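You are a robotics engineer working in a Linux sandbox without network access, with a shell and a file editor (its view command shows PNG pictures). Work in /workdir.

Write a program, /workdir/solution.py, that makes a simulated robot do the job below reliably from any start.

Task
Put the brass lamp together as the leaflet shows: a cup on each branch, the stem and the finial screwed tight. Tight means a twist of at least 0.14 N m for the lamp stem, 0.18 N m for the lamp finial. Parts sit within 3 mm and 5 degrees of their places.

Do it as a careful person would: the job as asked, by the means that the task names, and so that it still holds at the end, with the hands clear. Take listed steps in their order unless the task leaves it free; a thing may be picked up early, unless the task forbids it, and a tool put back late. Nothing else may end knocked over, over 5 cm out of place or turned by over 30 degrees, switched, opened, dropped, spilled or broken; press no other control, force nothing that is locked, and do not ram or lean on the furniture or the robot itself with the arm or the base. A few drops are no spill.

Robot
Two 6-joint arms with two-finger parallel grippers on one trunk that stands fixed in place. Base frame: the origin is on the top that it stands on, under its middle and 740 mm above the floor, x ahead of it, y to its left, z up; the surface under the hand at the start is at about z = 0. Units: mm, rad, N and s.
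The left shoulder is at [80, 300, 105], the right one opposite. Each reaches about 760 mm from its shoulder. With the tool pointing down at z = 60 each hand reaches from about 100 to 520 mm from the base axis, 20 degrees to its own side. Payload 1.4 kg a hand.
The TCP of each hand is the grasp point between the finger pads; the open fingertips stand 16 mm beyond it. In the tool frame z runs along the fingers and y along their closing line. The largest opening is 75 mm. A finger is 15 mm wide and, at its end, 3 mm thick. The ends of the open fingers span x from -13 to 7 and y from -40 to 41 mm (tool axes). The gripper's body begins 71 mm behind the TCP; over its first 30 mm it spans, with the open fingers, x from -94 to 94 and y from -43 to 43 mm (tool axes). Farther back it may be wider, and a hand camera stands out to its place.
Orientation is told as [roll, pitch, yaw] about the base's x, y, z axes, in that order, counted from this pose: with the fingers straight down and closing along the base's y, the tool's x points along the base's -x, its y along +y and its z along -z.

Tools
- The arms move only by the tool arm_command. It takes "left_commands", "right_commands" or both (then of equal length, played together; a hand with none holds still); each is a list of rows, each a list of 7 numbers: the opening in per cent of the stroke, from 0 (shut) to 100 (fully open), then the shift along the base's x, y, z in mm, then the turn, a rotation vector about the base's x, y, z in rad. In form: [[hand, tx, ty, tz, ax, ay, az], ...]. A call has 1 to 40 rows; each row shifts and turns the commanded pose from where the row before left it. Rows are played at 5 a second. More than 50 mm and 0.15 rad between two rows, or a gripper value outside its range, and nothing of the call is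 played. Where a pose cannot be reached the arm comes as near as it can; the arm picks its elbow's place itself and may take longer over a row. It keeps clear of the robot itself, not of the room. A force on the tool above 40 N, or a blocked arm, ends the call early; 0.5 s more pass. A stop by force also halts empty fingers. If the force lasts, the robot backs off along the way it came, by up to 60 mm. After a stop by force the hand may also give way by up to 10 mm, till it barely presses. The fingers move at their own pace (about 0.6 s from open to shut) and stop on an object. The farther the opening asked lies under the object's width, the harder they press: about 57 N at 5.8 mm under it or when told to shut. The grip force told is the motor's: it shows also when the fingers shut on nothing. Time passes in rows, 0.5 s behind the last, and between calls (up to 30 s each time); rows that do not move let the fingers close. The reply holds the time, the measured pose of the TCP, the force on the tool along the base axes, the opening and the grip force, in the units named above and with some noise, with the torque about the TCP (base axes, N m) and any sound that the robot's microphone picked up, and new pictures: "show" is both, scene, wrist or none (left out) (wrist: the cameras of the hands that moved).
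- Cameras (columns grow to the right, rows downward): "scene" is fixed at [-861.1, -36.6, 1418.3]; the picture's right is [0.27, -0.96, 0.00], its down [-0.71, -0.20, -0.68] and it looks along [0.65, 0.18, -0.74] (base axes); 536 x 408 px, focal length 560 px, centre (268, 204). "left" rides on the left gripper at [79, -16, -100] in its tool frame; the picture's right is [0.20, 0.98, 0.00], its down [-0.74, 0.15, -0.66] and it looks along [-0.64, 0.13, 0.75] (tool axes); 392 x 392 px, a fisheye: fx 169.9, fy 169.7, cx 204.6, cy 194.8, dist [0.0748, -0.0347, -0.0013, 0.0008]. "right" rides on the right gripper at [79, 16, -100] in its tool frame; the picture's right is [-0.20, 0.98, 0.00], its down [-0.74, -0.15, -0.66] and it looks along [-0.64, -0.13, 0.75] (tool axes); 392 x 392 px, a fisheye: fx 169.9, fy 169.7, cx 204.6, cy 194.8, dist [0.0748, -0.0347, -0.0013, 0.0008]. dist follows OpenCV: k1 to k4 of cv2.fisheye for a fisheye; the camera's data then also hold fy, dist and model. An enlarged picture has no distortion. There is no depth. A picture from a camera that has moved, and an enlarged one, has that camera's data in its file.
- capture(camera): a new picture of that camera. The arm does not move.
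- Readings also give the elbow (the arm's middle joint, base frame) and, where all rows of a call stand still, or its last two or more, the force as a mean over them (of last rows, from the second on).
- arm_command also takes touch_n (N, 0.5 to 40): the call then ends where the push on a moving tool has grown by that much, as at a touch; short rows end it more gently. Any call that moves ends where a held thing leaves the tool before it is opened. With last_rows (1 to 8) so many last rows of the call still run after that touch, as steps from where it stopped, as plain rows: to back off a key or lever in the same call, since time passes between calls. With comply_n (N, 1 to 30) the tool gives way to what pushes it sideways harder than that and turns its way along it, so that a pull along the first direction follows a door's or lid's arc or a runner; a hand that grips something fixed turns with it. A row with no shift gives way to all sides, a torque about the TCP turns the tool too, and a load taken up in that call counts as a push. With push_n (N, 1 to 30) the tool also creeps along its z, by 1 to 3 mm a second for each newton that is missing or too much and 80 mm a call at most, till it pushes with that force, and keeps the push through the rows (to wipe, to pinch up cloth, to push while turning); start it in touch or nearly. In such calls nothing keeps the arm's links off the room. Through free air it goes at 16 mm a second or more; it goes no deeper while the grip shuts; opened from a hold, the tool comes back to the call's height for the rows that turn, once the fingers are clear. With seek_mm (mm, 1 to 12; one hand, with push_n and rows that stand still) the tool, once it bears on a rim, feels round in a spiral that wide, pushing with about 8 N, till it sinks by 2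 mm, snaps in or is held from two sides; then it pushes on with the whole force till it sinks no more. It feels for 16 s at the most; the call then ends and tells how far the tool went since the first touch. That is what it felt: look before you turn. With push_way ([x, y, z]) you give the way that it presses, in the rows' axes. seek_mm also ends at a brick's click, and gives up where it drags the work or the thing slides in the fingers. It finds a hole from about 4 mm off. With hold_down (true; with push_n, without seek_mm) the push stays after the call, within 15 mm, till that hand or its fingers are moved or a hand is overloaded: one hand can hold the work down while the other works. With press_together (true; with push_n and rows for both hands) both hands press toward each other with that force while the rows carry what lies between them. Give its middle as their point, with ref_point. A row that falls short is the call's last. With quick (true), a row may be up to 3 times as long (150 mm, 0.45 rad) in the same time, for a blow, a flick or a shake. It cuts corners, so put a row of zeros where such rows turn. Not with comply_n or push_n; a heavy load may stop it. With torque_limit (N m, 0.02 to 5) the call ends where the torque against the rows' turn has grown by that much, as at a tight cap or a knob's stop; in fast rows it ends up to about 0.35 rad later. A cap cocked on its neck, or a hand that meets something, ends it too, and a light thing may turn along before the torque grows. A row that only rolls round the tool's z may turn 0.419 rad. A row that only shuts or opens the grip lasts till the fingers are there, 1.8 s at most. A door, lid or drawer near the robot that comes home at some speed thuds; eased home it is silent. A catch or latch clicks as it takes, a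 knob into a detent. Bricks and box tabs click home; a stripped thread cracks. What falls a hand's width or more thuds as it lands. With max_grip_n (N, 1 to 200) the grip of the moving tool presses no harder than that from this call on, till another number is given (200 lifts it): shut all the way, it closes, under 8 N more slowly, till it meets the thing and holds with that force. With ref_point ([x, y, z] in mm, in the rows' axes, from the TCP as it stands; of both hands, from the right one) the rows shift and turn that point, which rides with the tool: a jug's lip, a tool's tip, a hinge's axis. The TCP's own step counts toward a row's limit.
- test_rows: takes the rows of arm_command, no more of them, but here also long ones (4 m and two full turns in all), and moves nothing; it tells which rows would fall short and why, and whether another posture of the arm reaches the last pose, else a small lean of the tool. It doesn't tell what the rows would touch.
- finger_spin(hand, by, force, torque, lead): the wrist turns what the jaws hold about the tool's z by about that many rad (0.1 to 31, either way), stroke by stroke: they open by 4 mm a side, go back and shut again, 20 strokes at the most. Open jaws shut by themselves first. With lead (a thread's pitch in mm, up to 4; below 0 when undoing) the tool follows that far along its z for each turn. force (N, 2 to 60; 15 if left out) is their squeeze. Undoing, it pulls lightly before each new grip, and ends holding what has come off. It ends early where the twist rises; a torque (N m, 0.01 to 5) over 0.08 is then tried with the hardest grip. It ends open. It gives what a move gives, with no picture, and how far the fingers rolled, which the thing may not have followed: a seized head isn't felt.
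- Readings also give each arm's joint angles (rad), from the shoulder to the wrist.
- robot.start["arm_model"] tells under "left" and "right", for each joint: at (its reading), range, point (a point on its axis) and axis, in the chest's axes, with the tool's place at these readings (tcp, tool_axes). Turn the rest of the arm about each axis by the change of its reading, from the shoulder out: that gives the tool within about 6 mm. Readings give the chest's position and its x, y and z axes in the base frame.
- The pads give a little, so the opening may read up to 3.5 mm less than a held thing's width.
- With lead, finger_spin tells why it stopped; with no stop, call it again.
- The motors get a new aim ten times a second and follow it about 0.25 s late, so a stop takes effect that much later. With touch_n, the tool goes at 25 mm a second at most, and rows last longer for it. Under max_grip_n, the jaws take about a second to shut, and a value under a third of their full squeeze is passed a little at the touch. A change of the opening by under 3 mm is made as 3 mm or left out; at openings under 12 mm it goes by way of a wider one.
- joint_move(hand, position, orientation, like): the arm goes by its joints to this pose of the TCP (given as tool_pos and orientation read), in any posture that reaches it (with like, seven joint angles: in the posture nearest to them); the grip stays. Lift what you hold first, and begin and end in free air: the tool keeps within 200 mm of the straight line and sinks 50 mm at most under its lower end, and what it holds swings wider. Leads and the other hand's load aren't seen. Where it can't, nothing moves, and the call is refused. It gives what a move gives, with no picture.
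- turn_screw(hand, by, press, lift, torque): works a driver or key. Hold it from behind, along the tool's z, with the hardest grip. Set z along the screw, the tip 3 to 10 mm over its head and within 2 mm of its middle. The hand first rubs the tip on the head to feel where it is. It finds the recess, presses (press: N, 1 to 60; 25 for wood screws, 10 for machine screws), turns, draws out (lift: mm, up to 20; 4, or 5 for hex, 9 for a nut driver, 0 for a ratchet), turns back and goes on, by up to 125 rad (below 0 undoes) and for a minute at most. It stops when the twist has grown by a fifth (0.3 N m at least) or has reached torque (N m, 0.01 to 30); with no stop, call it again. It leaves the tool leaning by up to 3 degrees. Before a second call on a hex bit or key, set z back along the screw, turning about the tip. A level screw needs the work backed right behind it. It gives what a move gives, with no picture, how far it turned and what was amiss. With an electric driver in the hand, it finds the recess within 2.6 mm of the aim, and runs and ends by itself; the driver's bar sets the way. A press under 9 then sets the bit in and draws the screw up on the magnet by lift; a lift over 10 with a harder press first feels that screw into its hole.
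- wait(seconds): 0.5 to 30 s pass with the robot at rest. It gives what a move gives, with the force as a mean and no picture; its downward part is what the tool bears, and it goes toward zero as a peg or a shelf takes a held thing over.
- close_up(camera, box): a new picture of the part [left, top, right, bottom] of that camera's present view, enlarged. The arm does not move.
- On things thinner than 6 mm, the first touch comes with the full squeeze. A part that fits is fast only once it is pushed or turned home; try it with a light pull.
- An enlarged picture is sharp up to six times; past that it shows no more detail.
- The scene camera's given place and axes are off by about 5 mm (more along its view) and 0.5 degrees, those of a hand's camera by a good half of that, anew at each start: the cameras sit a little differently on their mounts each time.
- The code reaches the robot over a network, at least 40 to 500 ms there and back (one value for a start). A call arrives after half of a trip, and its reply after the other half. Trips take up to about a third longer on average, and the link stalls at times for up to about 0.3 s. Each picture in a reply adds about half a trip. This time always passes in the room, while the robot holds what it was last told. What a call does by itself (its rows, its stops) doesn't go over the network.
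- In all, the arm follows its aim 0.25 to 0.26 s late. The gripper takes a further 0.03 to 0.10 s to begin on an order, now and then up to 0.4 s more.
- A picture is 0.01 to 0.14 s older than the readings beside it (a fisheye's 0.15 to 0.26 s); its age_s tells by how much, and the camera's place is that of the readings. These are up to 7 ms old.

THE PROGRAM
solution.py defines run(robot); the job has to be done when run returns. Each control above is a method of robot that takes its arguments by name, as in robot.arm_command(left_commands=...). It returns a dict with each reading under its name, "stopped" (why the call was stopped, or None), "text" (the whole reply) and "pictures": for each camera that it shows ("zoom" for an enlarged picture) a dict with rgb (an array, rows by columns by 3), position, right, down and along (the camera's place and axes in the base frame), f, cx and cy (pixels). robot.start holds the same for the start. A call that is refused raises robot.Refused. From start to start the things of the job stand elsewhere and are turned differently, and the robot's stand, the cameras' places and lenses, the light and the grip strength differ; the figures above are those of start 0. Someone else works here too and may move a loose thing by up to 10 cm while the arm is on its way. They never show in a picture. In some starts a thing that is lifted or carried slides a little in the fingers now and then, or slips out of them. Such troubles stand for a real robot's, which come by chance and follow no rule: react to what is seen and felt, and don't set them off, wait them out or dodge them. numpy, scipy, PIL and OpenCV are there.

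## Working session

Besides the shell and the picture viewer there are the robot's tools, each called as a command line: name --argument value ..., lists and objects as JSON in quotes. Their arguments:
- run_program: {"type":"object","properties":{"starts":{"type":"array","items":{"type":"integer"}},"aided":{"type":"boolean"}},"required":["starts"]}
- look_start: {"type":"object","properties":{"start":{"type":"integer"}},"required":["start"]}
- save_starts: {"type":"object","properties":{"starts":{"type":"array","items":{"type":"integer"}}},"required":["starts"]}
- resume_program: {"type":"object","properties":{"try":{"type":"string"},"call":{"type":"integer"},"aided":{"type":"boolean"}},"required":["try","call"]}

Start 0 reads:
time: 0.0
left_tool_pos: [398.1, 297.3, 131.0]
left_orientation: [-0.003, 0.0, 0.002]
left_contact_force: [-1.2, 0.0, 0.5]
left_wrist_torque: [0.0, -0.02, 0.01]
left_grip_width: 75.0
left_gripper_force: 0.0
left_joint angles: [0.005, 0.436, 0.0, 1.269, 1.438, 1.567, 0.005]
left_elbow: [191.0, 298.9, 344.0]
right_tool_pos: [307.2, -297.6, 130.3]
right_orientation: [0.003, 0.0, -0.001]
right_contact_force: [-1.0, -0.2, -0.6]
right_wrist_torque: [-0.03, 0.0, -0.02]
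right_grip_width: 75.0
right_gripper_force: 0.1
right_joint angles: [0.005, 0.072, 0.0, 1.73, 1.34, 1.567, 0.007]
right_elbow: [98.9, -300.2, 367.9]
chest position: [-0.1, 0.1, 104.9]
chest axes: [[1.0, 0.0, 0.0], [0.0, 1.0, 0.0], [0.0, 0.0, 1.0]]
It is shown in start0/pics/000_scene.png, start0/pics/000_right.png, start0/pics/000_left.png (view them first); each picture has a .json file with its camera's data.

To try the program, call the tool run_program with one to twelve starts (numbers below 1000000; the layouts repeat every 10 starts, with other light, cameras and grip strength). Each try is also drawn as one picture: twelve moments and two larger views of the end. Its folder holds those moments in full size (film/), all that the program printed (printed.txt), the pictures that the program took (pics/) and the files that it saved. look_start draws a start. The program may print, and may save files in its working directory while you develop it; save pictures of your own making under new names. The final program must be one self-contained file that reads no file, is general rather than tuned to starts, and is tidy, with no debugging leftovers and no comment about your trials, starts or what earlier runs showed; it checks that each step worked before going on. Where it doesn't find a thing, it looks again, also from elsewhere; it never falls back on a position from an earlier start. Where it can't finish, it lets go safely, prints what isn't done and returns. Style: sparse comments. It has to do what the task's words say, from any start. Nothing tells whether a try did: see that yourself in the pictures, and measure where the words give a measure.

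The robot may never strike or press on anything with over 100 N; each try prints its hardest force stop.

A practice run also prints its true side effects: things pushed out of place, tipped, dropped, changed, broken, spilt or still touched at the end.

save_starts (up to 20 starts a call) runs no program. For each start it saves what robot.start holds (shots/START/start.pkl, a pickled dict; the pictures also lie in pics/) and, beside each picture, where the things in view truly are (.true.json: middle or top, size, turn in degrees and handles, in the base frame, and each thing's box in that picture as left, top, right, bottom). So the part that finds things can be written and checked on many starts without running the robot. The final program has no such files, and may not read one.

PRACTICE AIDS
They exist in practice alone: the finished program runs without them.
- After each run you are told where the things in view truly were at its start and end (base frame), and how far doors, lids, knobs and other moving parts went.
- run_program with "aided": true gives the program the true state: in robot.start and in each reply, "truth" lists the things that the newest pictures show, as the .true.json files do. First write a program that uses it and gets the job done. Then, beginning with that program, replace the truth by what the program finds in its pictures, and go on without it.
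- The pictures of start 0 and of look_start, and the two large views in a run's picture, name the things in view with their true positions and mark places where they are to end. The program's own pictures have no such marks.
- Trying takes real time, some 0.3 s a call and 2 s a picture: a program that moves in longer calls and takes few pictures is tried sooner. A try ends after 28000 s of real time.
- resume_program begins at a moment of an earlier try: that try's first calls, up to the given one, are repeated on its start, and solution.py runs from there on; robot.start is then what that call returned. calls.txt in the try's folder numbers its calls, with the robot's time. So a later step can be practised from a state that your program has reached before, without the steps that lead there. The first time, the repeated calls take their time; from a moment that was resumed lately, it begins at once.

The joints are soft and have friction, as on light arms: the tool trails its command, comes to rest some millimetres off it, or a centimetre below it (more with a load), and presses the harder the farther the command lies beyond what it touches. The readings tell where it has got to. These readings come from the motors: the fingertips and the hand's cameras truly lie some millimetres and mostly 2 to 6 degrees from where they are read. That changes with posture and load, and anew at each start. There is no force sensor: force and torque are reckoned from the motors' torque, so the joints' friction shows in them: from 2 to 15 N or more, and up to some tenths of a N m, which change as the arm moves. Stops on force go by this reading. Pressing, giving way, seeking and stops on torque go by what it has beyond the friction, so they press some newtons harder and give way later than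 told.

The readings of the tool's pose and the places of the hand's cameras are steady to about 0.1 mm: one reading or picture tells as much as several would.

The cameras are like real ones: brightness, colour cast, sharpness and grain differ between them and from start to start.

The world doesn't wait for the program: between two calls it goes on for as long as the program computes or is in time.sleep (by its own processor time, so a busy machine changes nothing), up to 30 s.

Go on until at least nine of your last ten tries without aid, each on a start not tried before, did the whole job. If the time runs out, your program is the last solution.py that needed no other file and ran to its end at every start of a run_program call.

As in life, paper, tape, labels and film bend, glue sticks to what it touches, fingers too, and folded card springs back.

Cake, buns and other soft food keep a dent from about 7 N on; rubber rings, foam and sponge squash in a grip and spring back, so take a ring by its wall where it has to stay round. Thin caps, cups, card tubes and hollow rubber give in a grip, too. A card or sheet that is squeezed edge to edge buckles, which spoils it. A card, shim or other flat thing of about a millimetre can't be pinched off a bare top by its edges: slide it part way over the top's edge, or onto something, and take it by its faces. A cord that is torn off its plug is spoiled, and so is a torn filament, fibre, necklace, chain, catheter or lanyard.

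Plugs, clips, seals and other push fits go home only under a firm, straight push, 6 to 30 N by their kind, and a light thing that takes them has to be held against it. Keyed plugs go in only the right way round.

```bash
cd /workdir && ls -laR . | head -50 && cat start0/pics/*.json && python3 -c "import cv2,scipy,numpy;print(cv2.__version__,scipy.__version__,numpy.__version__)"; nproc; free -g
```

```text
.:
total 16
drwxr-xr-x  4 agent agent 4096 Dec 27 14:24 .
drwxr-xr-x 22 root  root  4096 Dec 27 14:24 ..
drwxr-xr-x  2 agent agent 4096 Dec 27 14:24 pics
drwxr-xr-x  3 agent agent 4096 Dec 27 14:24 start0

./pics:
total 8
drwxr-xr-x 2 agent agent 4096 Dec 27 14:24 .
drwxr-xr-x 4 agent agent 4096 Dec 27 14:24 ..

./start0:
total 12
drwxr-xr-x 3 agent agent 4096 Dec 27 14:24 .
drwxr-xr-x 4 agent agent 4096 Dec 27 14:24 ..
drwxr-xr-x 2 agent agent 4096 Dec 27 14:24 pics

./start0/pics:
total 696
drwxr-xr-x 2 agent agent   4096 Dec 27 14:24 .
drwxr-xr-x 3 agent agent   4096 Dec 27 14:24 ..
-rw-r--r-- 1 agent agent    270 Jan  1  1970 000_left.json
-rw-r--r-- 1 agent agent 185438 Jan  1  1970 000_left.png
-rw-r--r-- 1 agent agent    273 Jan  1  1970 000_right.json
-rw-r--r-- 1 agent agent 180549 Jan  1  1970 000_right.png
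-rw-r--r-- 1 agent agent    193 Jan  1  1970 000_scene.json
-rw-r--r-- 1 agent agent 315654 Jan  1  1970 000_scene.png
{"position": [319.6, 281.5, 231.3], "right": [-0.2032, 0.9791, -0.0038], "down": [0.739, 0.1559, 0.6554], "along": [0.6422, 0.1303, -0.7553], "f": 169.9, "cx": 204.6, "cy": 194.8, "fy": 169.7, "dist": [0.0748, -0.0347, -0.0013, 0.0008], "model": "fisheye", "age_s": 0.2}{"position": [228.7, -281.9, 230.4], "right": [0.2049, 0.9788, 0.0035], "down": [0.7387, -0.157, 0.6554], "along": [0.6421, -0.1317, -0.7553], "f": 169.9, "cx": 204.6, "cy": 194.8, "fy": 169.7, "dist": [0.0748, -0.0347, -0.0013, 0.0008], "model": "fisheye", "age_s": 0.203}{"position": [-861.1, -36.6, 1418.3], "right": [0.2695, -0.963, 0.0], "down": [-0.7088, -0.1983, -0.677], "along": [0.652, 0.1824, -0.736], "f": 560.5, "cx": 268.0, "cy": 204.0, "age_s": 0.019}4.12.0 1.16.1 2.3.5
2
               total        used        free      shared  buff/cache   available
Mem:               3           0           3           0           0           3
Swap:              0           0           0
```

View /workdir/start0/pics/000_scene.png

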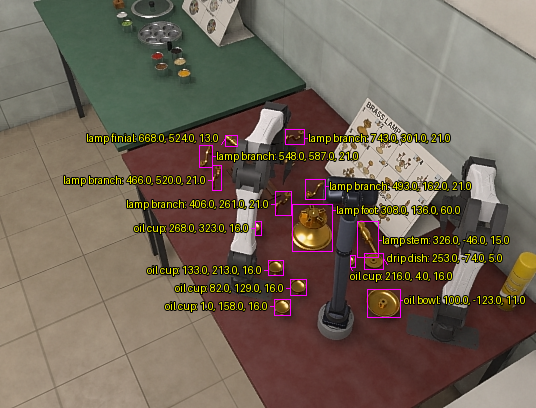

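View /workdir/start0/pics/000_right.png

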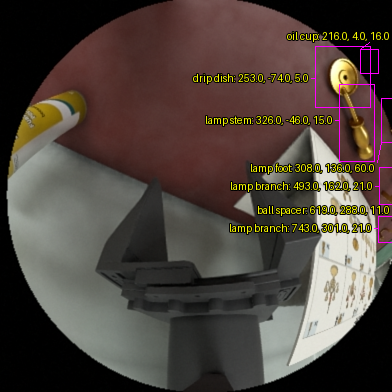

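View /workdir/start0/pics/000_left.png

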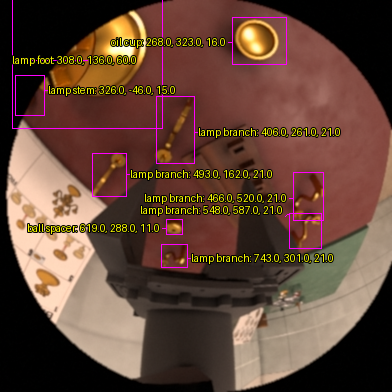

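save_starts --starts '[0,1,2,3,4,5,6,7,8,9,10,11,12,13,14,15,16,17,18,19]'

```text
shots/0: start.pkl, pics/000_scene.true.json, pics/000_right.true.json, pics/000_left.true.json
shots/1: start.pkl, pics/000_scene.true.json, pics/000_right.true.json, pics/000_left.true.json
shots/2: start.pkl, pics/000_scene.true.json, pics/000_right.true.json, pics/000_left.true.json
shots/3: start.pkl, pics/000_scene.true.json, pics/000_right.true.json, pics/000_left.true.json
shots/4: start.pkl, pics/000_scene.true.json, pics/000_right.true.json, pics/000_left.true.json
shots/5: start.pkl, pics/000_scene.true.json, pics/000_right.true.json, pics/000_left.true.json
shots/6: start.pkl, pics/000_scene.true.json, pics/000_right.true.json, pics/000_left.true.json
shots/7: start.pkl, pics/000_scene.true.json, pics/000_right.true.json, pics/000_left.true.json
shots/8: start.pkl, pics/000_scene.true.json, pics/000_right.true.json, pics/000_left.true.json
shots/9: start.pkl, pics/000_scene.true.json, pics/000_right.true.json, pics/000_left.true.json
shots/10: start.pkl, pics/000_scene.true.json, pics/000_right.true.json, pics/000_left.true.json
shots/11: start.pkl, pics/000_scene.true.json, pics/000_right.true.json, pics/000_left.true.json
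shots/12: start.pkl, pics/000_scene.true.json, pics/000_right.true.json, pics/000_left.true.json
shots/13: start.pkl, pics/000_scene.true.json, pics/000_right.true.json, pics/000_left.true.json
shots/14: start.pkl, pics/000_scene.true.json, pics/000_right.true.json, pics/000_left.true.json
shots/15: start.pkl, pics/000_scene.true.json, pics/000_right.true.json, pics/000_left.true.json
shots/16: start.pkl, pics/000_scene.true.json, pics/000_right.true.json, pics/000_left.true.json
shots/17: start.pkl, pics/000_scene.true.json, pics/000_right.true.json, pics/000_left.true.json
shots/18: start.pkl, pics/000_scene.true.json, pics/000_right.true.json, pics/000_left.true.json
shots/19: start.pkl, pics/000_scene.true.json, pics/000_right.true.json, pics/000_left.true.json
```

look_start --start 1

```text
time: 0.0
left_tool_pos: [398.2, 298.0, 133.4]
left_orientation: [-0.004, -0.001, 0.002]
left_contact_force: [0.4, -0.6, -0.9]
left_wrist_torque: [0.01, -0.02, 0.03]
left_grip_width: 75.0
left_gripper_force: 0.1
left_joint angles: [0.003, 0.436, 0.0, 1.258, 1.445, 1.567, 0.007]
left_elbow: [191.8, 298.9, 343.8]
right_tool_pos: [301.1, -242.0, 130.5]
right_orientation: [0.003, -0.004, 0.0]
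right_contact_force: [-0.4, -0.4, -0.1]
right_wrist_torque: [0.0, -0.01, 0.0]
right_grip_width: 75.0
right_gripper_force: 0.1
right_joint angles: [0.199, 0.066, 0.0, 1.735, 1.337, 1.567, 0.199]
right_elbow: [96.9, -292.8, 368.0]
chest position: [0.1, 0.0, 105.1]
chest axes: [[1.0, 0.0, 0.0], [0.0, 1.0, 0.0], [0.0, 0.0, 1.0]]
pictures: runs/002_start1/pics/000_scene.png, runs/002_start1/pics/000_right.png, runs/002_start1/pics/000_left.png
```

```bash
cd /workdir && ls -R shots/0 runs; cat shots/0/pics/000_scene.true.json; python3 -c "
import pickle
s=pickle.load(open('shots/0/start.pkl','rb'))
for k,v in s.items():
    if k=='pictures':
        for c,p in v.items(): print(c,{a:(b if a!='rgb' else b.shape) for a,b in p.items()})
    else: print(k,':',v)
"
```

```text
runs:
002_start1

runs/002_start1:
pics

runs/002_start1/pics:
000_left.json
000_left.png
000_right.json
000_right.png
000_scene.json
000_scene.png

shots/0:
pics
start.pkl

shots/0/pics:
000_left.json
000_left.png
000_left.true.json
000_right.json
000_right.png
000_right.true.json
000_scene.json
000_scene.png
000_scene.true.json
{"time_s": 0.0, "things": [{"name": "lamp foot", "centre": [308.0, 136.0, 60.0], "size": [132.0, 132.0, 119.0], "yaw": -49.0, "tilt": 0, "foot_top_z": [0.0, 119.0], "box": [292, 204, 332, 251]}, {"name": "lamp branch", "centre": [548.0, 587.0, 21.0], "size": [94.0, 22.0, 52.0], "yaw": 178.0, "tilt": 8, "foot_top_z": [-11.0, 53.0], "box": [199, 145, 212, 167]}, {"name": "oil cup", "centre": [133.0, 213.0, 16.0], "size": [45.0, 45.0, 32.0], "yaw": 168.0, "tilt": 0, "foot_top_z": [0.0, 32.0], "box": [268, 260, 283, 275]}, {"name": "lamp branch", "centre": [466.0, 520.0, 21.0], "size": [94.0, 22.0, 52.0], "yaw": 7.0, "tilt": 8, "foot_top_z": [-11.0, 53.0], "box": [212, 165, 221, 190]},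 {"name": "oil cup", "centre": [82.0, 129.0, 16.0], "size": [45.0, 45.0, 32.0], "yaw": 149.0, "tilt": 0, "foot_top_z": [0.0, 32.0], "box": [290, 279, 306, 295]}, {"name": "lamp branch", "centre": [743.0, 301.0, 21.0], "size": [94.0, 22.0, 52.0], "yaw": -32.0, "tilt": 8, "foot_top_z": [-11.0, 53.0], "box": [285, 129, 304, 144]}, {"name": "oil cup", "centre": [1.0, 158.0, 16.0], "size": [45.0, 45.0, 32.0], "yaw": 125.0, "tilt": 0, "foot_top_z": [0.0, 32.0], "box": [274, 299, 290, 315]}, {"name": "lamp branch", "centre": [493.0, 162.0, 21.0], "size": [94.0, 22.0, 52.0], "yaw": 145.0, "tilt": 8, "foot_top_z": [-11.0, 53.0], "box": [305, 179, 325, 199]}, {"name": "oil cup", "centre": [268.0, 323.0, 16.0], "size": [45.0, 45.0, 32.0], "yaw": 103.0, "tilt": 0, "foot_top_z": [0.0, 32.0], "box": [255, 221, 261, 235]}, {"name": "lamp branch", "centre": [406.0, 261.0, 21.0], "size": [94.0, 22.0, 52.0], "yaw": -14.0, "tilt": 8, "foot_top_z": [-11.0, 53.0], "box": [275, 191, 291, 215]}, {"name": "oil cup", "centre": [216.0, 4.0, 16.0], "size": [45.0, 45.0, 32.0], "yaw": 156.0, "tilt": 0, "foot_top_z": [0.0, 32.0], "box": [350, 255, 355, 267]}, {"name": "drip dish", "centre": [253.0, -74.0, 5.0], "size": [59.0, 59.0, 10.0], "yaw": -59.0, "tilt": 0, "foot_top_z": [0.0, 10.0], "box": [364, 253, 383, 269]}, {"name": "ball spacer", "centre": [619.0, 288.0, 11.0], "size": [36.0, 34.0, 22.0], "yaw": -93.0, "tilt": 0, "foot_top_z": [0.0, 22.0]}, {"name": "oil bowl", "centre": [100.0, -123.0, 11.0], "size": [96.0, 96.0, 22.0], "yaw": 107.0, "tilt": 0, "foot_top_z": [0.0, 22.0], "box": [367, 289, 400, 317]}, {"name": "lamp stem", "centre": [326.0, -46.0, 15.0], "size": [32.0, 32.0, 139.0], "yaw": -147.0, "tilt": 91, "foot_top_z": [-2.0, 32.0], "box": [357, 221, 378, 257]}, {"name": "lamp finial",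 "centre": [668.0, 524.0, 13.0], "size": [26.0, 26.0, 58.0], "yaw": -32.0, "tilt": 92, "foot_top_z": [-1.0, 26.0], "box": [225, 135, 237, 146]}]}stopped : None
text : time: 0.0
left_tool_pos: [398.1, 297.3, 131.0]
left_orientation: [-0.003, 0.0, 0.002]
left_contact_force: [-1.2, 0.0, 0.5]
left_wrist_torque: [0.0, -0.02, 0.01]
left_grip_width: 75.0
left_gripper_force: 0.0
left_joint angles: [0.005, 0.436, 0.0, 1.269, 1.438, 1.567, 0.005]
left_elbow: [191.0, 298.9, 344.0]
right_tool_pos: [307.2, -297.6, 130.3]
right_orientation: [0.003, 0.0, -0.001]
right_contact_force: [-1.0, -0.2, -0.6]
right_wrist_torque: [-0.03, 0.0, -0.02]
right_grip_width: 75.0
right_gripper_force: 0.1
right_joint angles: [0.005, 0.072, 0.0, 1.73, 1.34, 1.567, 0.007]
right_elbow: [98.9, -300.2, 367.9]
chest position: [-0.1, 0.1, 104.9]
chest axes: [[1.0, 0.0, 0.0], [0.0, 1.0, 0.0], [0.0, 0.0, 1.0]]
time : 0.0
left_tool_pos : [398.1, 297.3, 131.0]
left_orientation : [-0.003, 0.0, 0.002]
left_contact_force : [-1.2, 0.0, 0.5]
left_wrist_torque : [0.0, -0.02, 0.01]
left_grip_width : 75.0
left_gripper_force : 0.0
left_joint angles : [0.005, 0.436, 0.0, 1.269, 1.438, 1.567, 0.005]
left_elbow : [191.0, 298.9, 344.0]
right_tool_pos : [307.2, -297.6, 130.3]
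right_orientation : [0.003, 0.0, -0.001]
right_contact_force : [-1.0, -0.2, -0.6]
right_wrist_torque : [-0.03, 0.0, -0.02]
right_grip_width : 75.0
right_gripper_force : 0.1
right_joint angles : [0.005, 0.072, 0.0, 1.73, 1.34, 1.567, 0.007]
right_elbow : [98.9, -300.2, 367.9]
chest position : [-0.1, 0.1, 104.9]
chest axes : [[1.0, 0.0, 0.0], [0.0, 1.0, 0.0], [0.0, 0.0, 1.0]]
scene {'position': array([-861.1,  -36.6, 1418.3]), 'right': array([ 0.2695, -0.963 ,  0.    ]), 'down': array([-0.7088, -0.1983, -0.677 ]), 'along': array([ 0.652 ,  0.1824, -0.736 ]), 'f': 560.5, 'cx': 268.0, 'cy': 204.0, 'age_s': 0.019, 'rgb': (408, 536, 3)}
right {'position': array([ 228.7, -281.9,  230.4]), 'right': array([0.2049, 0.9788, 0.0035]), 'down': array([ 0.7387, -0.157 ,  0.6554]), 'along': array([ 0.6421, -0.1317, -0.7553]), 'f': 169.9, 'cx': 204.6, 'cy': 194.8, 'fy': 169.7, 'dist': array([ 0.0748, -0.0347, -0.0013,  0.0008]), 'model': 'fisheye', 'age_s': 0.203, 'rgb': (392, 392, 3)}
left {'position': array([319.6, 281.5, 231.3]), 'right': array([-0.2032,  0.9791, -0.0038]), 'down': array([0.739 , 0.1559, 0.6554]), 'along': array([ 0.6422,  0.1303, -0.7553]), 'f': 169.9, 'cx': 204.6, 'cy': 194.8, 'fy': 169.7, 'dist': array([ 0.0748, -0.0347, -0.0013,  0.0008]), 'model': 'fisheye', 'age_s': 0.2, 'rgb': (392, 392, 3)}
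arm_model : {'left': {'at': [0.00454, 0.43563, 0.0, 1.26851, 1.43763, 1.56678, 0.00611], 'range': [[-2.58309, 3.01942], [-1.53589, 2.05949], [0.0, 0.0], [0.03491, 3.05433], [-1.53589, 1.53589], [0.03491, 3.10669], [-2.05949, 2.05949]], 'point': [[60.0, 300.0, -40.9], [80.0, 299.9, 0.0], [80.0, 299.9, 0.0], [191.4, 299.4, 239.4], [442.2, 298.2, 266.3], [481.7, 298.1, 192.3], [442.2, 298.1, 157.0]], 'axis': [[0.0, 0.0, -1.0], [0.0046, 1.0, 0.0], [0.0, 0.0, 0.0], [0.0046, 1.0, 0.0], [0.0046, 1.0, 0.0], [1.0, -0.0046, -0.0002], [0.0002, 0.004, 1.0]], 'slides': [False, False, False, False, False, False, False], 'tcp': [398.1, 297.5, 26.0], 'tool_axes': [[-1.0, -0.0014, 0.0002], [-0.0014, 1.0, -0.004], [-0.0002, -0.004, -1.0]]}, 'right': {'at': [0.00559, 0.07103, 0.0, 1.73014, 1.34024, 1.56696, 0.00681], 'range': [[-2.58309, 3.01942], [-1.53589, 2.05949], [0.0, 0.0], [0.03491, 3.05433], [-1.53589, 1.53589], [0.03491, 3.10669], [-2.05949, 2.05949]], 'point': [[60.0, -300.0, -40.9], [80.0, -299.9, 0.0], [80.0, -299.9, 0.0], [98.8, -299.8, 263.4], [351.0, -298.3, 265.8], [390.5, -298.1, 191.8], [351.0, -298.2, 156.5]], 'axis': [[0.0, 0.0, 1.0], [-0.0056, 1.0, 0.0], [0.0, 0.0, 0.0], [-0.0056, 1.0, 0.0], [-0.0056, 1.0, 0.0], [-1.0, -0.0056, -0.0002], [0.0002, 0.0039, -1.0]], 'slides': [False, False, False, False, False, False, False], 'tcp': [307.0, -297.7, 25.5], 'tool_axes': [[-1.0, 0.0011, -0.0002], [0.0011, 1.0, 0.0039], [0.0002, 0.0039, -1.0]]}}
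```

View /workdir/runs/002_start1/pics/000_scene.png

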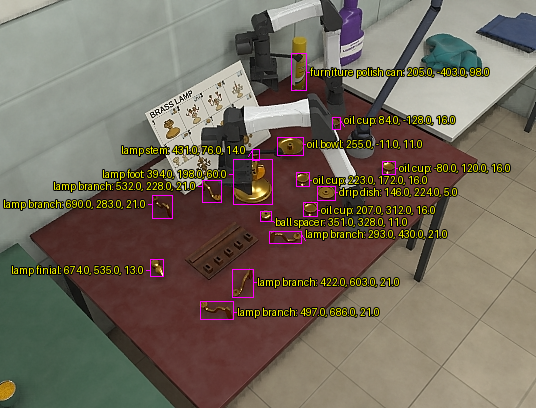

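```bash
cd /workdir && mkdir -p dev view && cat > dev/mont.py <<'E'
import pickle,cv2,numpy as np,json
ims=[]
for i in range(20):
    s=pickle.load(open(f'shots/{i}/start.pkl','rb'))
    p=s['pictures']['scene']
    print(i,p['position'],p['f'],p['rgb'].shape,s['left_tool_pos'],s['right_tool_pos'],s['chest position'], s['pictures']['left']['f'],s['pictures']['left']['cx'],s['pictures']['left']['cy'])
    ims.append(cv2.resize(p['rgb'][:,:,::-1],(536,408)))
cv2.imwrite('view/m0.png',np.vstack([np.hstack(ims[0:3]),np.hstack(ims[3:6])]))
cv2.imwrite('view/m1.png',np.vstack([np.hstack(ims[6:9]),np.hstack(ims[9:12])]))
for i in range(12):
    d={}
    print('---',i)
    seen=set()
    for c in ['scene','left','right']:
        for t in json.load(open(f'shots/{i}/pics/000_{c}.true.json'))['things']:
            k=(t['name'],tuple(t['centre']))
            if k in seen: continue
            seen.add(k)
            d.setdefault(t['name'],[]).append((t['centre'],t['yaw'],t['tilt'])+((t['size'],) if i==0 or 'lamp' not in t['name'] and 'oil' not in t['name'] else ()))
    for k,v in d.items(): print(k,v)
E
python3 dev/mont.py
```

```text
0 [-861.1  -36.6 1418.3] 560.5 (408, 536, 3) [398.1, 297.3, 131.0] [307.2, -297.6, 130.3] [-0.1, 0.1, 104.9] 169.9 204.6 194.8
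1 [ 361.2 1540.1 1341. ] 560.5 (408, 536, 3) [398.2, 298.0, 133.4] [301.1, -242.0, 130.5] [0.1, 0.0, 105.1] 169.9 204.6 194.8
2 [ 727.8 1059.7 1268.1] 560.5 (408, 536, 3) [399.9, 297.4, 115.0] [306.3, -298.2, 130.2] [0.0, -0.0, 105.0] 169.9 204.6 194.8
3 [ 434.7 1239.3 1578.2] 560.5 (408, 536, 3) [399.6, 297.7, 116.2] [306.1, -298.1, 130.5] [-0.1, -0.1, 105.1] 169.9 204.6 194.8
4 [-361.5 -225.8  761.5] 489.9 (408, 536, 3) [397.5, 297.6, 130.9] [389.3, -219.0, 130.2] [0.1, -0.2, 105.0] 169.9 204.6 194.8
5 [490.5 902.1 858.5] 514.1 (408, 536, 3) [398.1, 297.5, 131.5] [388.5, -219.6, 130.9] [-0.0, -0.1, 105.0] 169.9 204.6 194.8
6 [-435.5 -946.6 1416.3] 560.5 (408, 536, 3) [399.4, 297.4, 120.0] [397.2, -297.9, 130.9] [-0.0, 0.1, 105.0] 169.9 204.6 194.8
7 [-470.2   56.8  837.5] 424.0 (408, 536, 3) [399.1, 297.5, 125.6] [306.4, -298.0, 130.9] [0.1, 0.0, 105.0] 169.9 204.6 194.8
8 [ 500.1 1193.1  710.1] 519.1 (408, 536, 3) [399.5, 297.9, 110.5] [299.3, -242.4, 130.6] [-0.0, -0.1, 105.0] 169.9 204.6 194.8
9 [ 268.1  418.3 1127.8] 475.7 (408, 536, 3) [397.4, 297.4, 131.8] [306.8, -298.1, 130.5] [0.0, -0.0, 105.1] 169.9 204.6 194.8
10 [-431.8  -42.3 1247.8] 560.5 (408, 536, 3) [398.1, 297.6, 131.0] [307.1, -297.6, 130.5] [-0.1, 0.0, 104.9] 169.9 204.6 194.8
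11 [-504.7   81.6  681.5] 429.4 (408, 536, 3) [398.2, 298.0, 133.2] [301.0, -242.0, 130.5] [-0.0, -0.1, 104.9] 169.9 204.6 194.8
12 [ 598.6 1798.7 1075.1] 560.5 (408, 536, 3) [399.9, 297.5, 115.0] [306.6, -298.1, 130.4] [0.0, 0.0, 104.8] 169.9 204.6 194.8
13 [-823.7  224.1 1448.9] 560.5 (408, 536, 3) [399.3, 297.7, 116.1] [306.5, -298.1, 130.4] [0.0, -0.1, 104.9] 169.9 204.6 194.8
14 [ 459.5 1421.2  974.9] 560.5 (408, 536, 3) [397.3, 297.7, 131.0] [388.9, -218.9, 130.3] [0.1, 0.1, 105.1] 169.9 204.6 194.8
15 [512.9 929.2 826.2] 521.1 (408, 536, 3) [398.3, 297.7, 131.3] [388.7, -219.8, 130.8] [-0.0, 0.2, 105.1] 169.9 204.6 194.8
16 [ -80.7 -562.1  865.1] 560.5 (408, 536, 3) [399.4, 297.7, 120.2] [397.3, -297.8, 131.1] [0.1, -0.1, 105.1] 169.9 204.6 194.8
17 [-523.8   16.1  753.8] 421.2 (408, 536, 3) [398.8, 297.4, 125.6] [306.3, -298.0, 130.7] [0.1, -0.2, 104.9] 169.9 204.6 194.8
18 [ 372.5 1389.6 1062.4] 560.5 (408, 536, 3) [399.7, 298.0, 110.6] [299.3, -242.2, 130.8] [0.0, 0.1, 105.0] 169.9 204.6 194.8
19 [-663.3   79.3 1579.3] 560.5 (408, 536, 3) [397.6, 297.6, 131.8] [306.8, -298.0, 130.8] [-0.0, -0.1, 105.0] 169.9 204.6 194.8
--- 0
lamp foot [([308.0, 136.0, 60.0], -49.0, 0, [132.0, 132.0, 119.0])]
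lamp branch [([548.0, 587.0, 21.0], 178.0, 8, [94.0, 22.0, 52.0]), ([466.0, 520.0, 21.0], 7.0, 8, [94.0, 22.0, 52.0]), ([743.0, 301.0, 21.0], -32.0, 8, [94.0, 22.0, 52.0]), ([493.0, 162.0, 21.0], 145.0, 8, [94.0, 22.0, 52.0]), ([406.0, 261.0, 21.0], -14.0, 8, [94.0, 22.0, 52.0])]
oil cup [([133.0, 213.0, 16.0], 168.0, 0, [45.0, 45.0, 32.0]), ([82.0, 129.0, 16.0], 149.0, 0, [45.0, 45.0, 32.0]), ([1.0, 158.0, 16.0], 125.0, 0, [45.0, 45.0, 32.0]), ([268.0, 323.0, 16.0], 103.0, 0, [45.0, 45.0, 32.0]), ([216.0, 4.0, 16.0], 156.0, 0, [45.0, 45.0, 32.0])]
drip dish [([253.0, -74.0, 5.0], -59.0, 0, [59.0, 59.0, 10.0])]
ball spacer [([619.0, 288.0, 11.0], -93.0, 0, [36.0, 34.0, 22.0])]
oil bowl [([100.0, -123.0, 11.0], 107.0, 0, [96.0, 96.0, 22.0])]
lamp stem [([326.0, -46.0, 15.0], -147.0, 91, [32.0, 32.0, 139.0])]
lamp finial [([668.0, 524.0, 13.0], -32.0, 92, [26.0, 26.0, 58.0])]
--- 1
lamp foot [([394.0, 198.0, 60.0], 35.0, 0)]
lamp branch [([422.0, 603.0, 21.0], 58.0, 8), ([532.0, 228.0, 21.0], 132.0, 8), ([293.0, 430.0, 21.0], -180.0, 8), ([497.0, 686.0, 21.0], -22.0, 8), ([690.0, 283.0, 21.0], -50.0, 8)]
oil cup [([-80.0, 120.0, 16.0], -152.0, 0), ([207.0, 312.0, 16.0], 102.0, 0), ([84.0, -128.0, 16.0], 40.0, 0), ([223.0, 172.0, 16.0], 141.0, 0)]
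drip dish [([146.0, 224.0, 5.0], -121.0, 0, [59.0, 59.0, 10.0])]
ball spacer [([351.0, 328.0, 11.0], -4.0, 0, [36.0, 34.0, 22.0])]
oil bowl [([255.0, -11.0, 11.0], -112.0, 0)]
lamp stem [([431.0, 76.0, 14.0], 42.0, 92)]
lamp finial [([674.0, 535.0, 13.0], -148.0, 92)]
furniture polish can [([205.0, -403.0, 98.0], -135.0, 0, [57.0, 57.0, 195.0])]
--- 2
lamp foot [([389.0, 156.0, 60.0], -137.0, 0)]
lamp branch [([796.0, 356.0, 21.0], 41.0, 8), ([333.0, 360.0, 21.0], 20.0, 8), ([576.0, 158.0, 21.0], 150.0, 8), ([663.0, 507.0, 21.0], -67.0, 8), ([446.0, 287.0, 21.0], 113.0, 8)]
oil cup [([230.0, 98.0, 16.0], 23.0, 0), ([179.0, 227.0, 16.0], -7.0, 0), ([181.0, -152.0, 16.0], -161.0, 0), ([432.0, 15.0, 16.0], 38.0, 0), ([286.0, 257.0, 16.0], 97.0, 0)]
drip dish [([295.0, -29.0, 5.0], 180.0, 0, [59.0, 59.0, 10.0])]
ball spacer [([406.0, 488.0, 11.0], -175.0, 0, [36.0, 34.0, 22.0])]
oil bowl [([266.0, -239.0, 11.0], 81.0, 0)]
lamp stem [([690.0, 349.0, 14.0], -113.0, 92)]
lamp finial [([806.0, 266.0, 13.0], -18.0, 92)]
--- 3
lamp foot [([437.0, 208.0, 60.0], 131.0, 0)]
lamp branch [([435.0, 518.0, 21.0], -107.0, 8), ([772.0, 394.0, 21.0], 146.0, 8), ([740.0, 250.0, 21.0], 91.0, 8), ([332.0, 267.0, 21.0], -144.0, 8), ([595.0, 280.0, 9.0], -167.0, 95)]
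oil cup [([429.0, 6.0, 16.0], 128.0, 0), ([30.0, 126.0, 16.0], 13.0, 0), ([183.0, 136.0, 16.0], 63.0, 0), ([239.0, 94.0, 16.0], -44.0, 0)]
drip dish [([127.0, -117.0, 5.0], -103.0, 0, [59.0, 59.0, 10.0])]
ball spacer [([386.0, 370.0, 11.0], -149.0, 0, [36.0, 34.0, 22.0])]
oil bowl [([258.0, -171.0, 11.0], 148.0, 0)]
lamp stem [([337.0, 135.0, 14.0], -45.0, 92)]
lamp finial [([586.0, 121.0, 13.0], -58.0, 92)]
furniture polish can [([276.0, -474.0, 98.0], -135.0, 0, [57.0, 57.0, 195.0])]
--- 4
lamp foot [([410.0, 156.0, 60.0], -135.0, 0)]
lamp branch [([761.0, 364.0, 21.0], 141.0, 8), ([662.0, 557.0, 21.0], 123.0, 8), ([519.0, 485.0, 21.0], -35.0, 8), ([564.0, 154.0, 21.0], -42.0, 8), ([252.0, 334.0, 21.0], -14.0, 8)]
oil cup [([268.0, 168.0, 16.0], -120.0, 0), ([200.0, -144.0, 16.0], -149.0, 0), ([207.0, 235.0, 16.0], -72.0, 0), ([490.0, 37.0, 16.0], -65.0, 0), ([251.0, -1.0, 16.0], 158.0, 0)]
drip dish [([338.0, 256.0, 5.0], -28.0, 0, [59.0, 59.0, 10.0])]
ball spacer [([420.0, 487.0, 11.0], 59.0, 0, [36.0, 34.0, 22.0])]
oil bowl [([321.0, -226.0, 11.0], 125.0, 0)]
lamp stem [([482.0, 243.0, 16.0], 113.0, 89)]
lamp finial [([663.0, 269.0, 13.0], 142.0, 92)]
--- 5
lamp foot [([382.0, 190.0, 60.0], -138.0, 0)]
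lamp branch [([703.0, 477.0, 21.0], -128.0, 8), ([320.0, 344.0, 21.0], -33.0, 8), ([494.0, 243.0, 21.0], -40.0, 8), ([530.0, 455.0, 34.0], -109.0, 0), ([620.0, 373.0, 21.0], -134.0, 8)]
oil cup [([486.0, 56.0, 16.0], -71.0, 0), ([295.0, 3.0, 16.0], 52.0, 0), ([110.0, 133.0, 16.0], 123.0, 0), ([249.0, 269.0, 16.0], 35.0, 0), ([122.0, -66.0, 16.0], 128.0, 0)]
drip dish [([250.0, 142.0, 5.0], -140.0, 0, [59.0, 59.0, 10.0])]
ball spacer [([557.0, 130.0, 11.0], -76.0, 0, [36.0, 34.0, 22.0])]
oil bowl [([177.0, 35.0, 11.0], 36.0, 0)]
lamp stem [([419.0, 493.0, 14.0], 5.0, 92)]
lamp finial [([800.0, 355.0, 13.0], -137.0, 92)]
--- 6
lamp foot [([330.0, 50.0, 60.0], -90.0, 0)]
lamp branch [([240.0, 342.0, 29.0], 172.0, 8), ([137.0, 202.0, 21.0], -143.0, 8), ([447.0, 286.0, 21.0], 63.0, 8), ([231.0, 150.0, 21.0], 90.0, 8), ([484.0, 5.0, 21.0], 133.0, 8)]
oil cup [([144.0, -121.0, 16.0], -124.0, 0), ([169.0, 40.0, 16.0], 6.0, 0), ([428.0, -344.0, 16.0], 90.0, 0), ([369.0, -140.0, 16.0], -160.0, 0), ([306.0, -223.0, 16.0], -156.0, 0)]
drip dish [([463.0, 93.0, 5.0], -134.0, 0, [59.0, 59.0, 10.0])]
ball spacer [([473.0, 411.0, 11.0], 76.0, 0, [36.0, 34.0, 22.0])]
oil bowl [([537.0, -231.0, 11.0], -99.0, 0)]
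lamp stem [([304.0, 486.0, 14.0], 135.0, 92)]
lamp finial [([455.0, 179.0, 13.0], 93.0, 92)]
--- 7
lamp foot [([339.0, 156.0, 60.0], -135.0, 0)]
oil cup [([297.0, 270.0, 16.0], -46.0, 0), ([109.0, -62.0, 16.0], -65.0, 0), ([124.0, 173.0, 16.0], 162.0, 0), ([397.0, 1.0, 16.0], -178.0, 0), ([154.0, 20.0, 16.0], -54.0, 0)]
lamp branch [([306.0, 468.0, 21.0], 16.0, 8), ([707.0, 249.0, 21.0], -53.0, 8), ([210.0, 234.0, 21.0], 98.0, 8), ([563.0, 190.0, 21.0], 98.0, 8)]
drip dish [([288.0, -65.0, 5.0], 128.0, 0, [59.0, 59.0, 10.0])]
ball spacer [([479.0, 132.0, 11.0], -94.0, 0, [36.0, 34.0, 22.0])]
oil bowl [([308.0, -226.0, 11.0], 46.0, 0)]
lamp stem [([586.0, 306.0, 14.0], 11.0, 92)]
lamp finial [([445.0, 217.0, 13.0], 102.0, 92)]
branch holder [([488.0, 389.0, 13.0], -135.0, 0, [210.0, 110.0, 26.0])]
--- 8
lamp foot [([344.0, 216.0, 60.0], 137.0, 0)]
lamp branch [([652.0, 345.0, 21.0], 66.0, 8), ([373.0, 353.0, 21.0], 132.0, 8), ([449.0, 302.0, 21.0], 39.0, 8), ([615.0, 607.0, 21.0], -64.0, 8), ([180.0, 377.0, 21.0], 114.0, 8)]
oil cup [([192.0, 261.0, 16.0], -113.0, 0), ([-34.0, 148.0, 16.0], -26.0, 0), ([140.0, -12.0, 16.0], 55.0, 0), ([162.0, 131.0, 16.0], 170.0, 0), ([197.0, -104.0, 16.0], -78.0, 0)]
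drip dish [([518.0, 270.0, 5.0], 71.0, 0, [59.0, 59.0, 10.0])]
ball spacer [([281.0, 307.0, 11.0], -102.0, 0, [36.0, 34.0, 22.0])]
oil bowl [([276.0, 57.0, 11.0], 51.0, 0)]
lamp stem [([386.0, 38.0, 14.0], -122.0, 92)]
lamp finial [([274.0, 435.0, 13.0], -2.0, 92)]
--- 9
lamp foot [([365.0, 209.0, 60.0], 38.0, 0)]
lamp branch [([599.0, 278.0, 21.0], 52.0, 8), ([648.0, 492.0, 21.0], 140.0, 8), ([306.0, 396.0, 21.0], -46.0, 8), ([212.0, 341.0, 21.0], -41.0, 8), ([713.0, 387.0, 21.0], 32.0, 8)]
oil cup [([398.0, 79.0, 16.0], -53.0, 0), ([22.0, -115.0, 16.0], 21.0, 0), ([106.0, -25.0, 16.0], -73.0, 0), ([219.0, -12.0, 16.0], 123.0, 0), ([-11.0, 129.0, 16.0], -47.0, 0)]
drip dish [([530.0, 165.0, 5.0], 82.0, 0, [59.0, 59.0, 10.0])]
ball spacer [([340.0, 12.0, 11.0], 65.0, 0, [36.0, 34.0, 22.0])]
oil bowl [([295.0, -229.0, 11.0], -124.0, 0)]
lamp stem [([214.0, 208.0, 14.0], 144.0, 92)]
lamp finial [([624.0, 208.0, 13.0], 129.0, 92)]
--- 10
lamp foot [([308.0, 136.0, 60.0], -49.0, 0)]
lamp branch [([548.0, 587.0, 21.0], 178.0, 8), ([466.0, 520.0, 21.0], 7.0, 8), ([743.0, 301.0, 21.0], -32.0, 8), ([493.0, 162.0, 21.0], 145.0, 8), ([406.0, 261.0, 21.0], -14.0, 8)]
oil cup [([133.0, 213.0, 16.0], 168.0, 0), ([82.0, 129.0, 16.0], 149.0, 0), ([1.0, 158.0, 16.0], 125.0, 0), ([268.0, 323.0, 16.0], 103.0, 0), ([216.0, 4.0, 16.0], 156.0, 0)]
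drip dish [([253.0, -74.0, 5.0], -59.0, 0, [59.0, 59.0, 10.0])]
ball spacer [([619.0, 288.0, 11.0], -93.0, 0, [36.0, 34.0, 22.0])]
oil bowl [([100.0, -123.0, 11.0], 107.0, 0)]
lamp stem [([326.0, -46.0, 15.0], -147.0, 91)]
lamp finial [([668.0, 524.0, 13.0], -32.0, 92)]
--- 11
lamp foot [([394.0, 198.0, 60.0], 35.0, 0)]
lamp branch [([422.0, 603.0, 21.0], 58.0, 8), ([532.0, 228.0, 21.0], 132.0, 8), ([293.0, 430.0, 21.0], -180.0, 8), ([497.0, 686.0, 21.0], -22.0, 8), ([690.0, 283.0, 21.0], -50.0, 8)]
oil cup [([-80.0, 120.0, 16.0], -152.0, 0), ([207.0, 312.0, 16.0], 102.0, 0), ([84.0, -128.0, 16.0], 40.0, 0), ([223.0, 172.0, 16.0], 141.0, 0), ([76.0, 159.0, 16.0], 65.0, 0)]
drip dish [([146.0, 224.0, 5.0], -121.0, 0, [59.0, 59.0, 10.0])]
ball spacer [([351.0, 328.0, 11.0], -4.0, 0, [36.0, 34.0, 22.0])]
oil bowl [([255.0, -11.0, 11.0], -112.0, 0)]
lamp stem [([431.0, 76.0, 14.0], 42.0, 92)]
lamp finial [([674.0, 535.0, 13.0], -148.0, 92)]
```

View /workdir/view/m0.png

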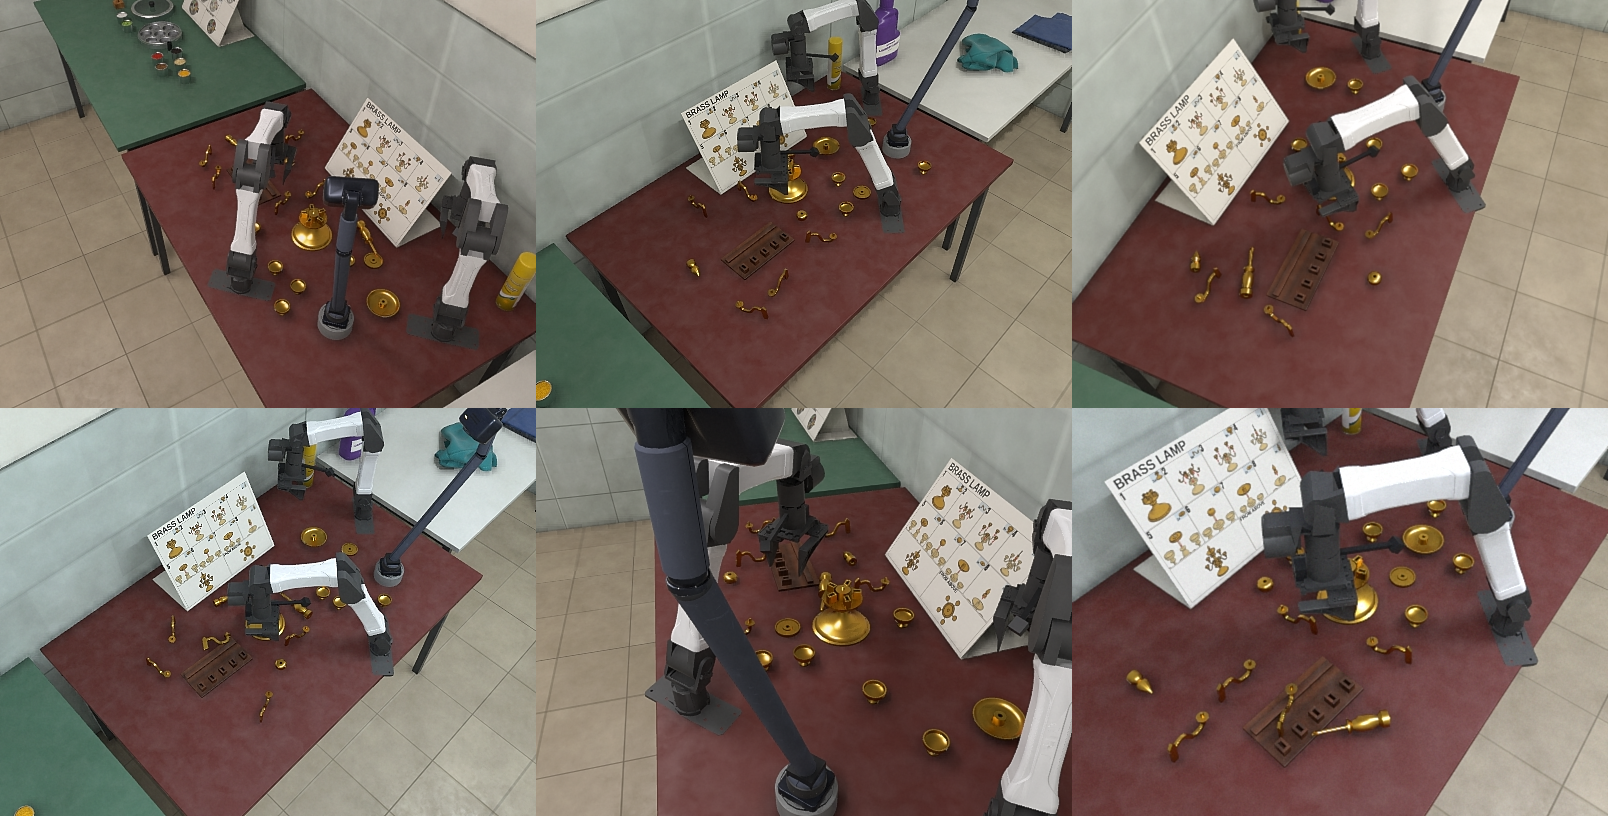

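View /workdir/view/m1.png

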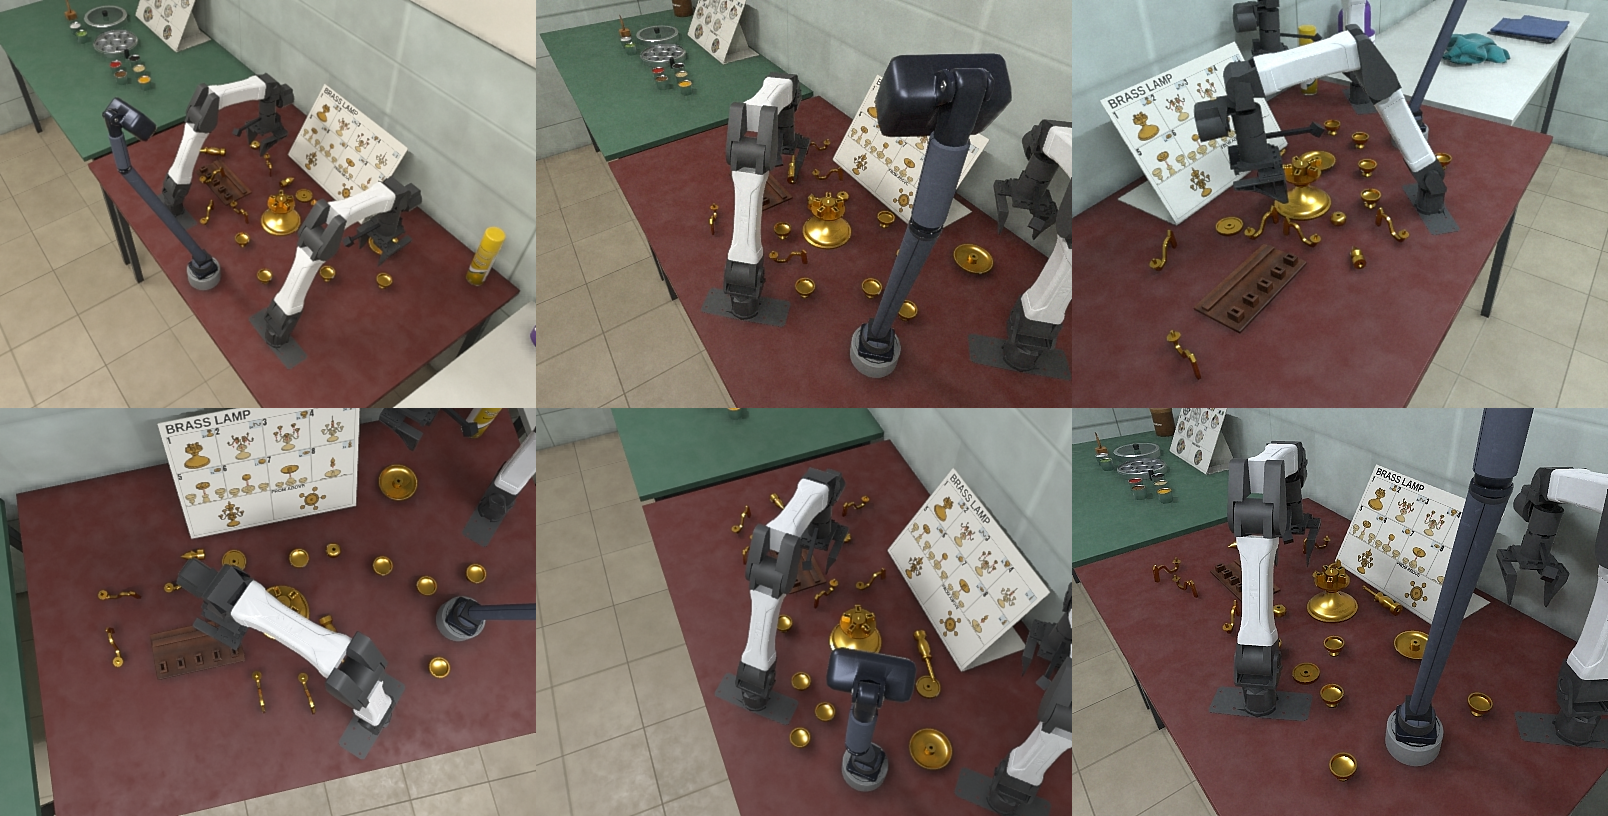

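```bash
cd /workdir && cat > solution.py <<'E'
import numpy as np, cv2
def run(robot):
    print([m for m in dir(robot) if not m.startswith('_')])
    def cu(name,box,cam='scene'):
        r=robot.close_up(camera=cam,box=box)
        p=r['pictures']['zoom']
        print(name,p['rgb'].shape,{k:v for k,v in p.items() if k!='rgb'},r['text'])
        cv2.imwrite(f'{name}.png',p['rgb'][:,:,::-1])
    cu('leaf',[150,0,365,135])
    cu('leaf1',[155,10,260,75])
    cu('leaf2',[255,0,360,60])
    cu('leaf3',[165,50,270,130])
    cu('leaf4',[260,35,365,115])
    cu('rack',[140,200,260,290])
    cu('br',[85,170,160,270])
    cu('br2',[240,250,330,320])
    cu('fin',[170,130,350,170])
    cu('bowl',[370,50,430,100])
E
```

```text
(no output)
```

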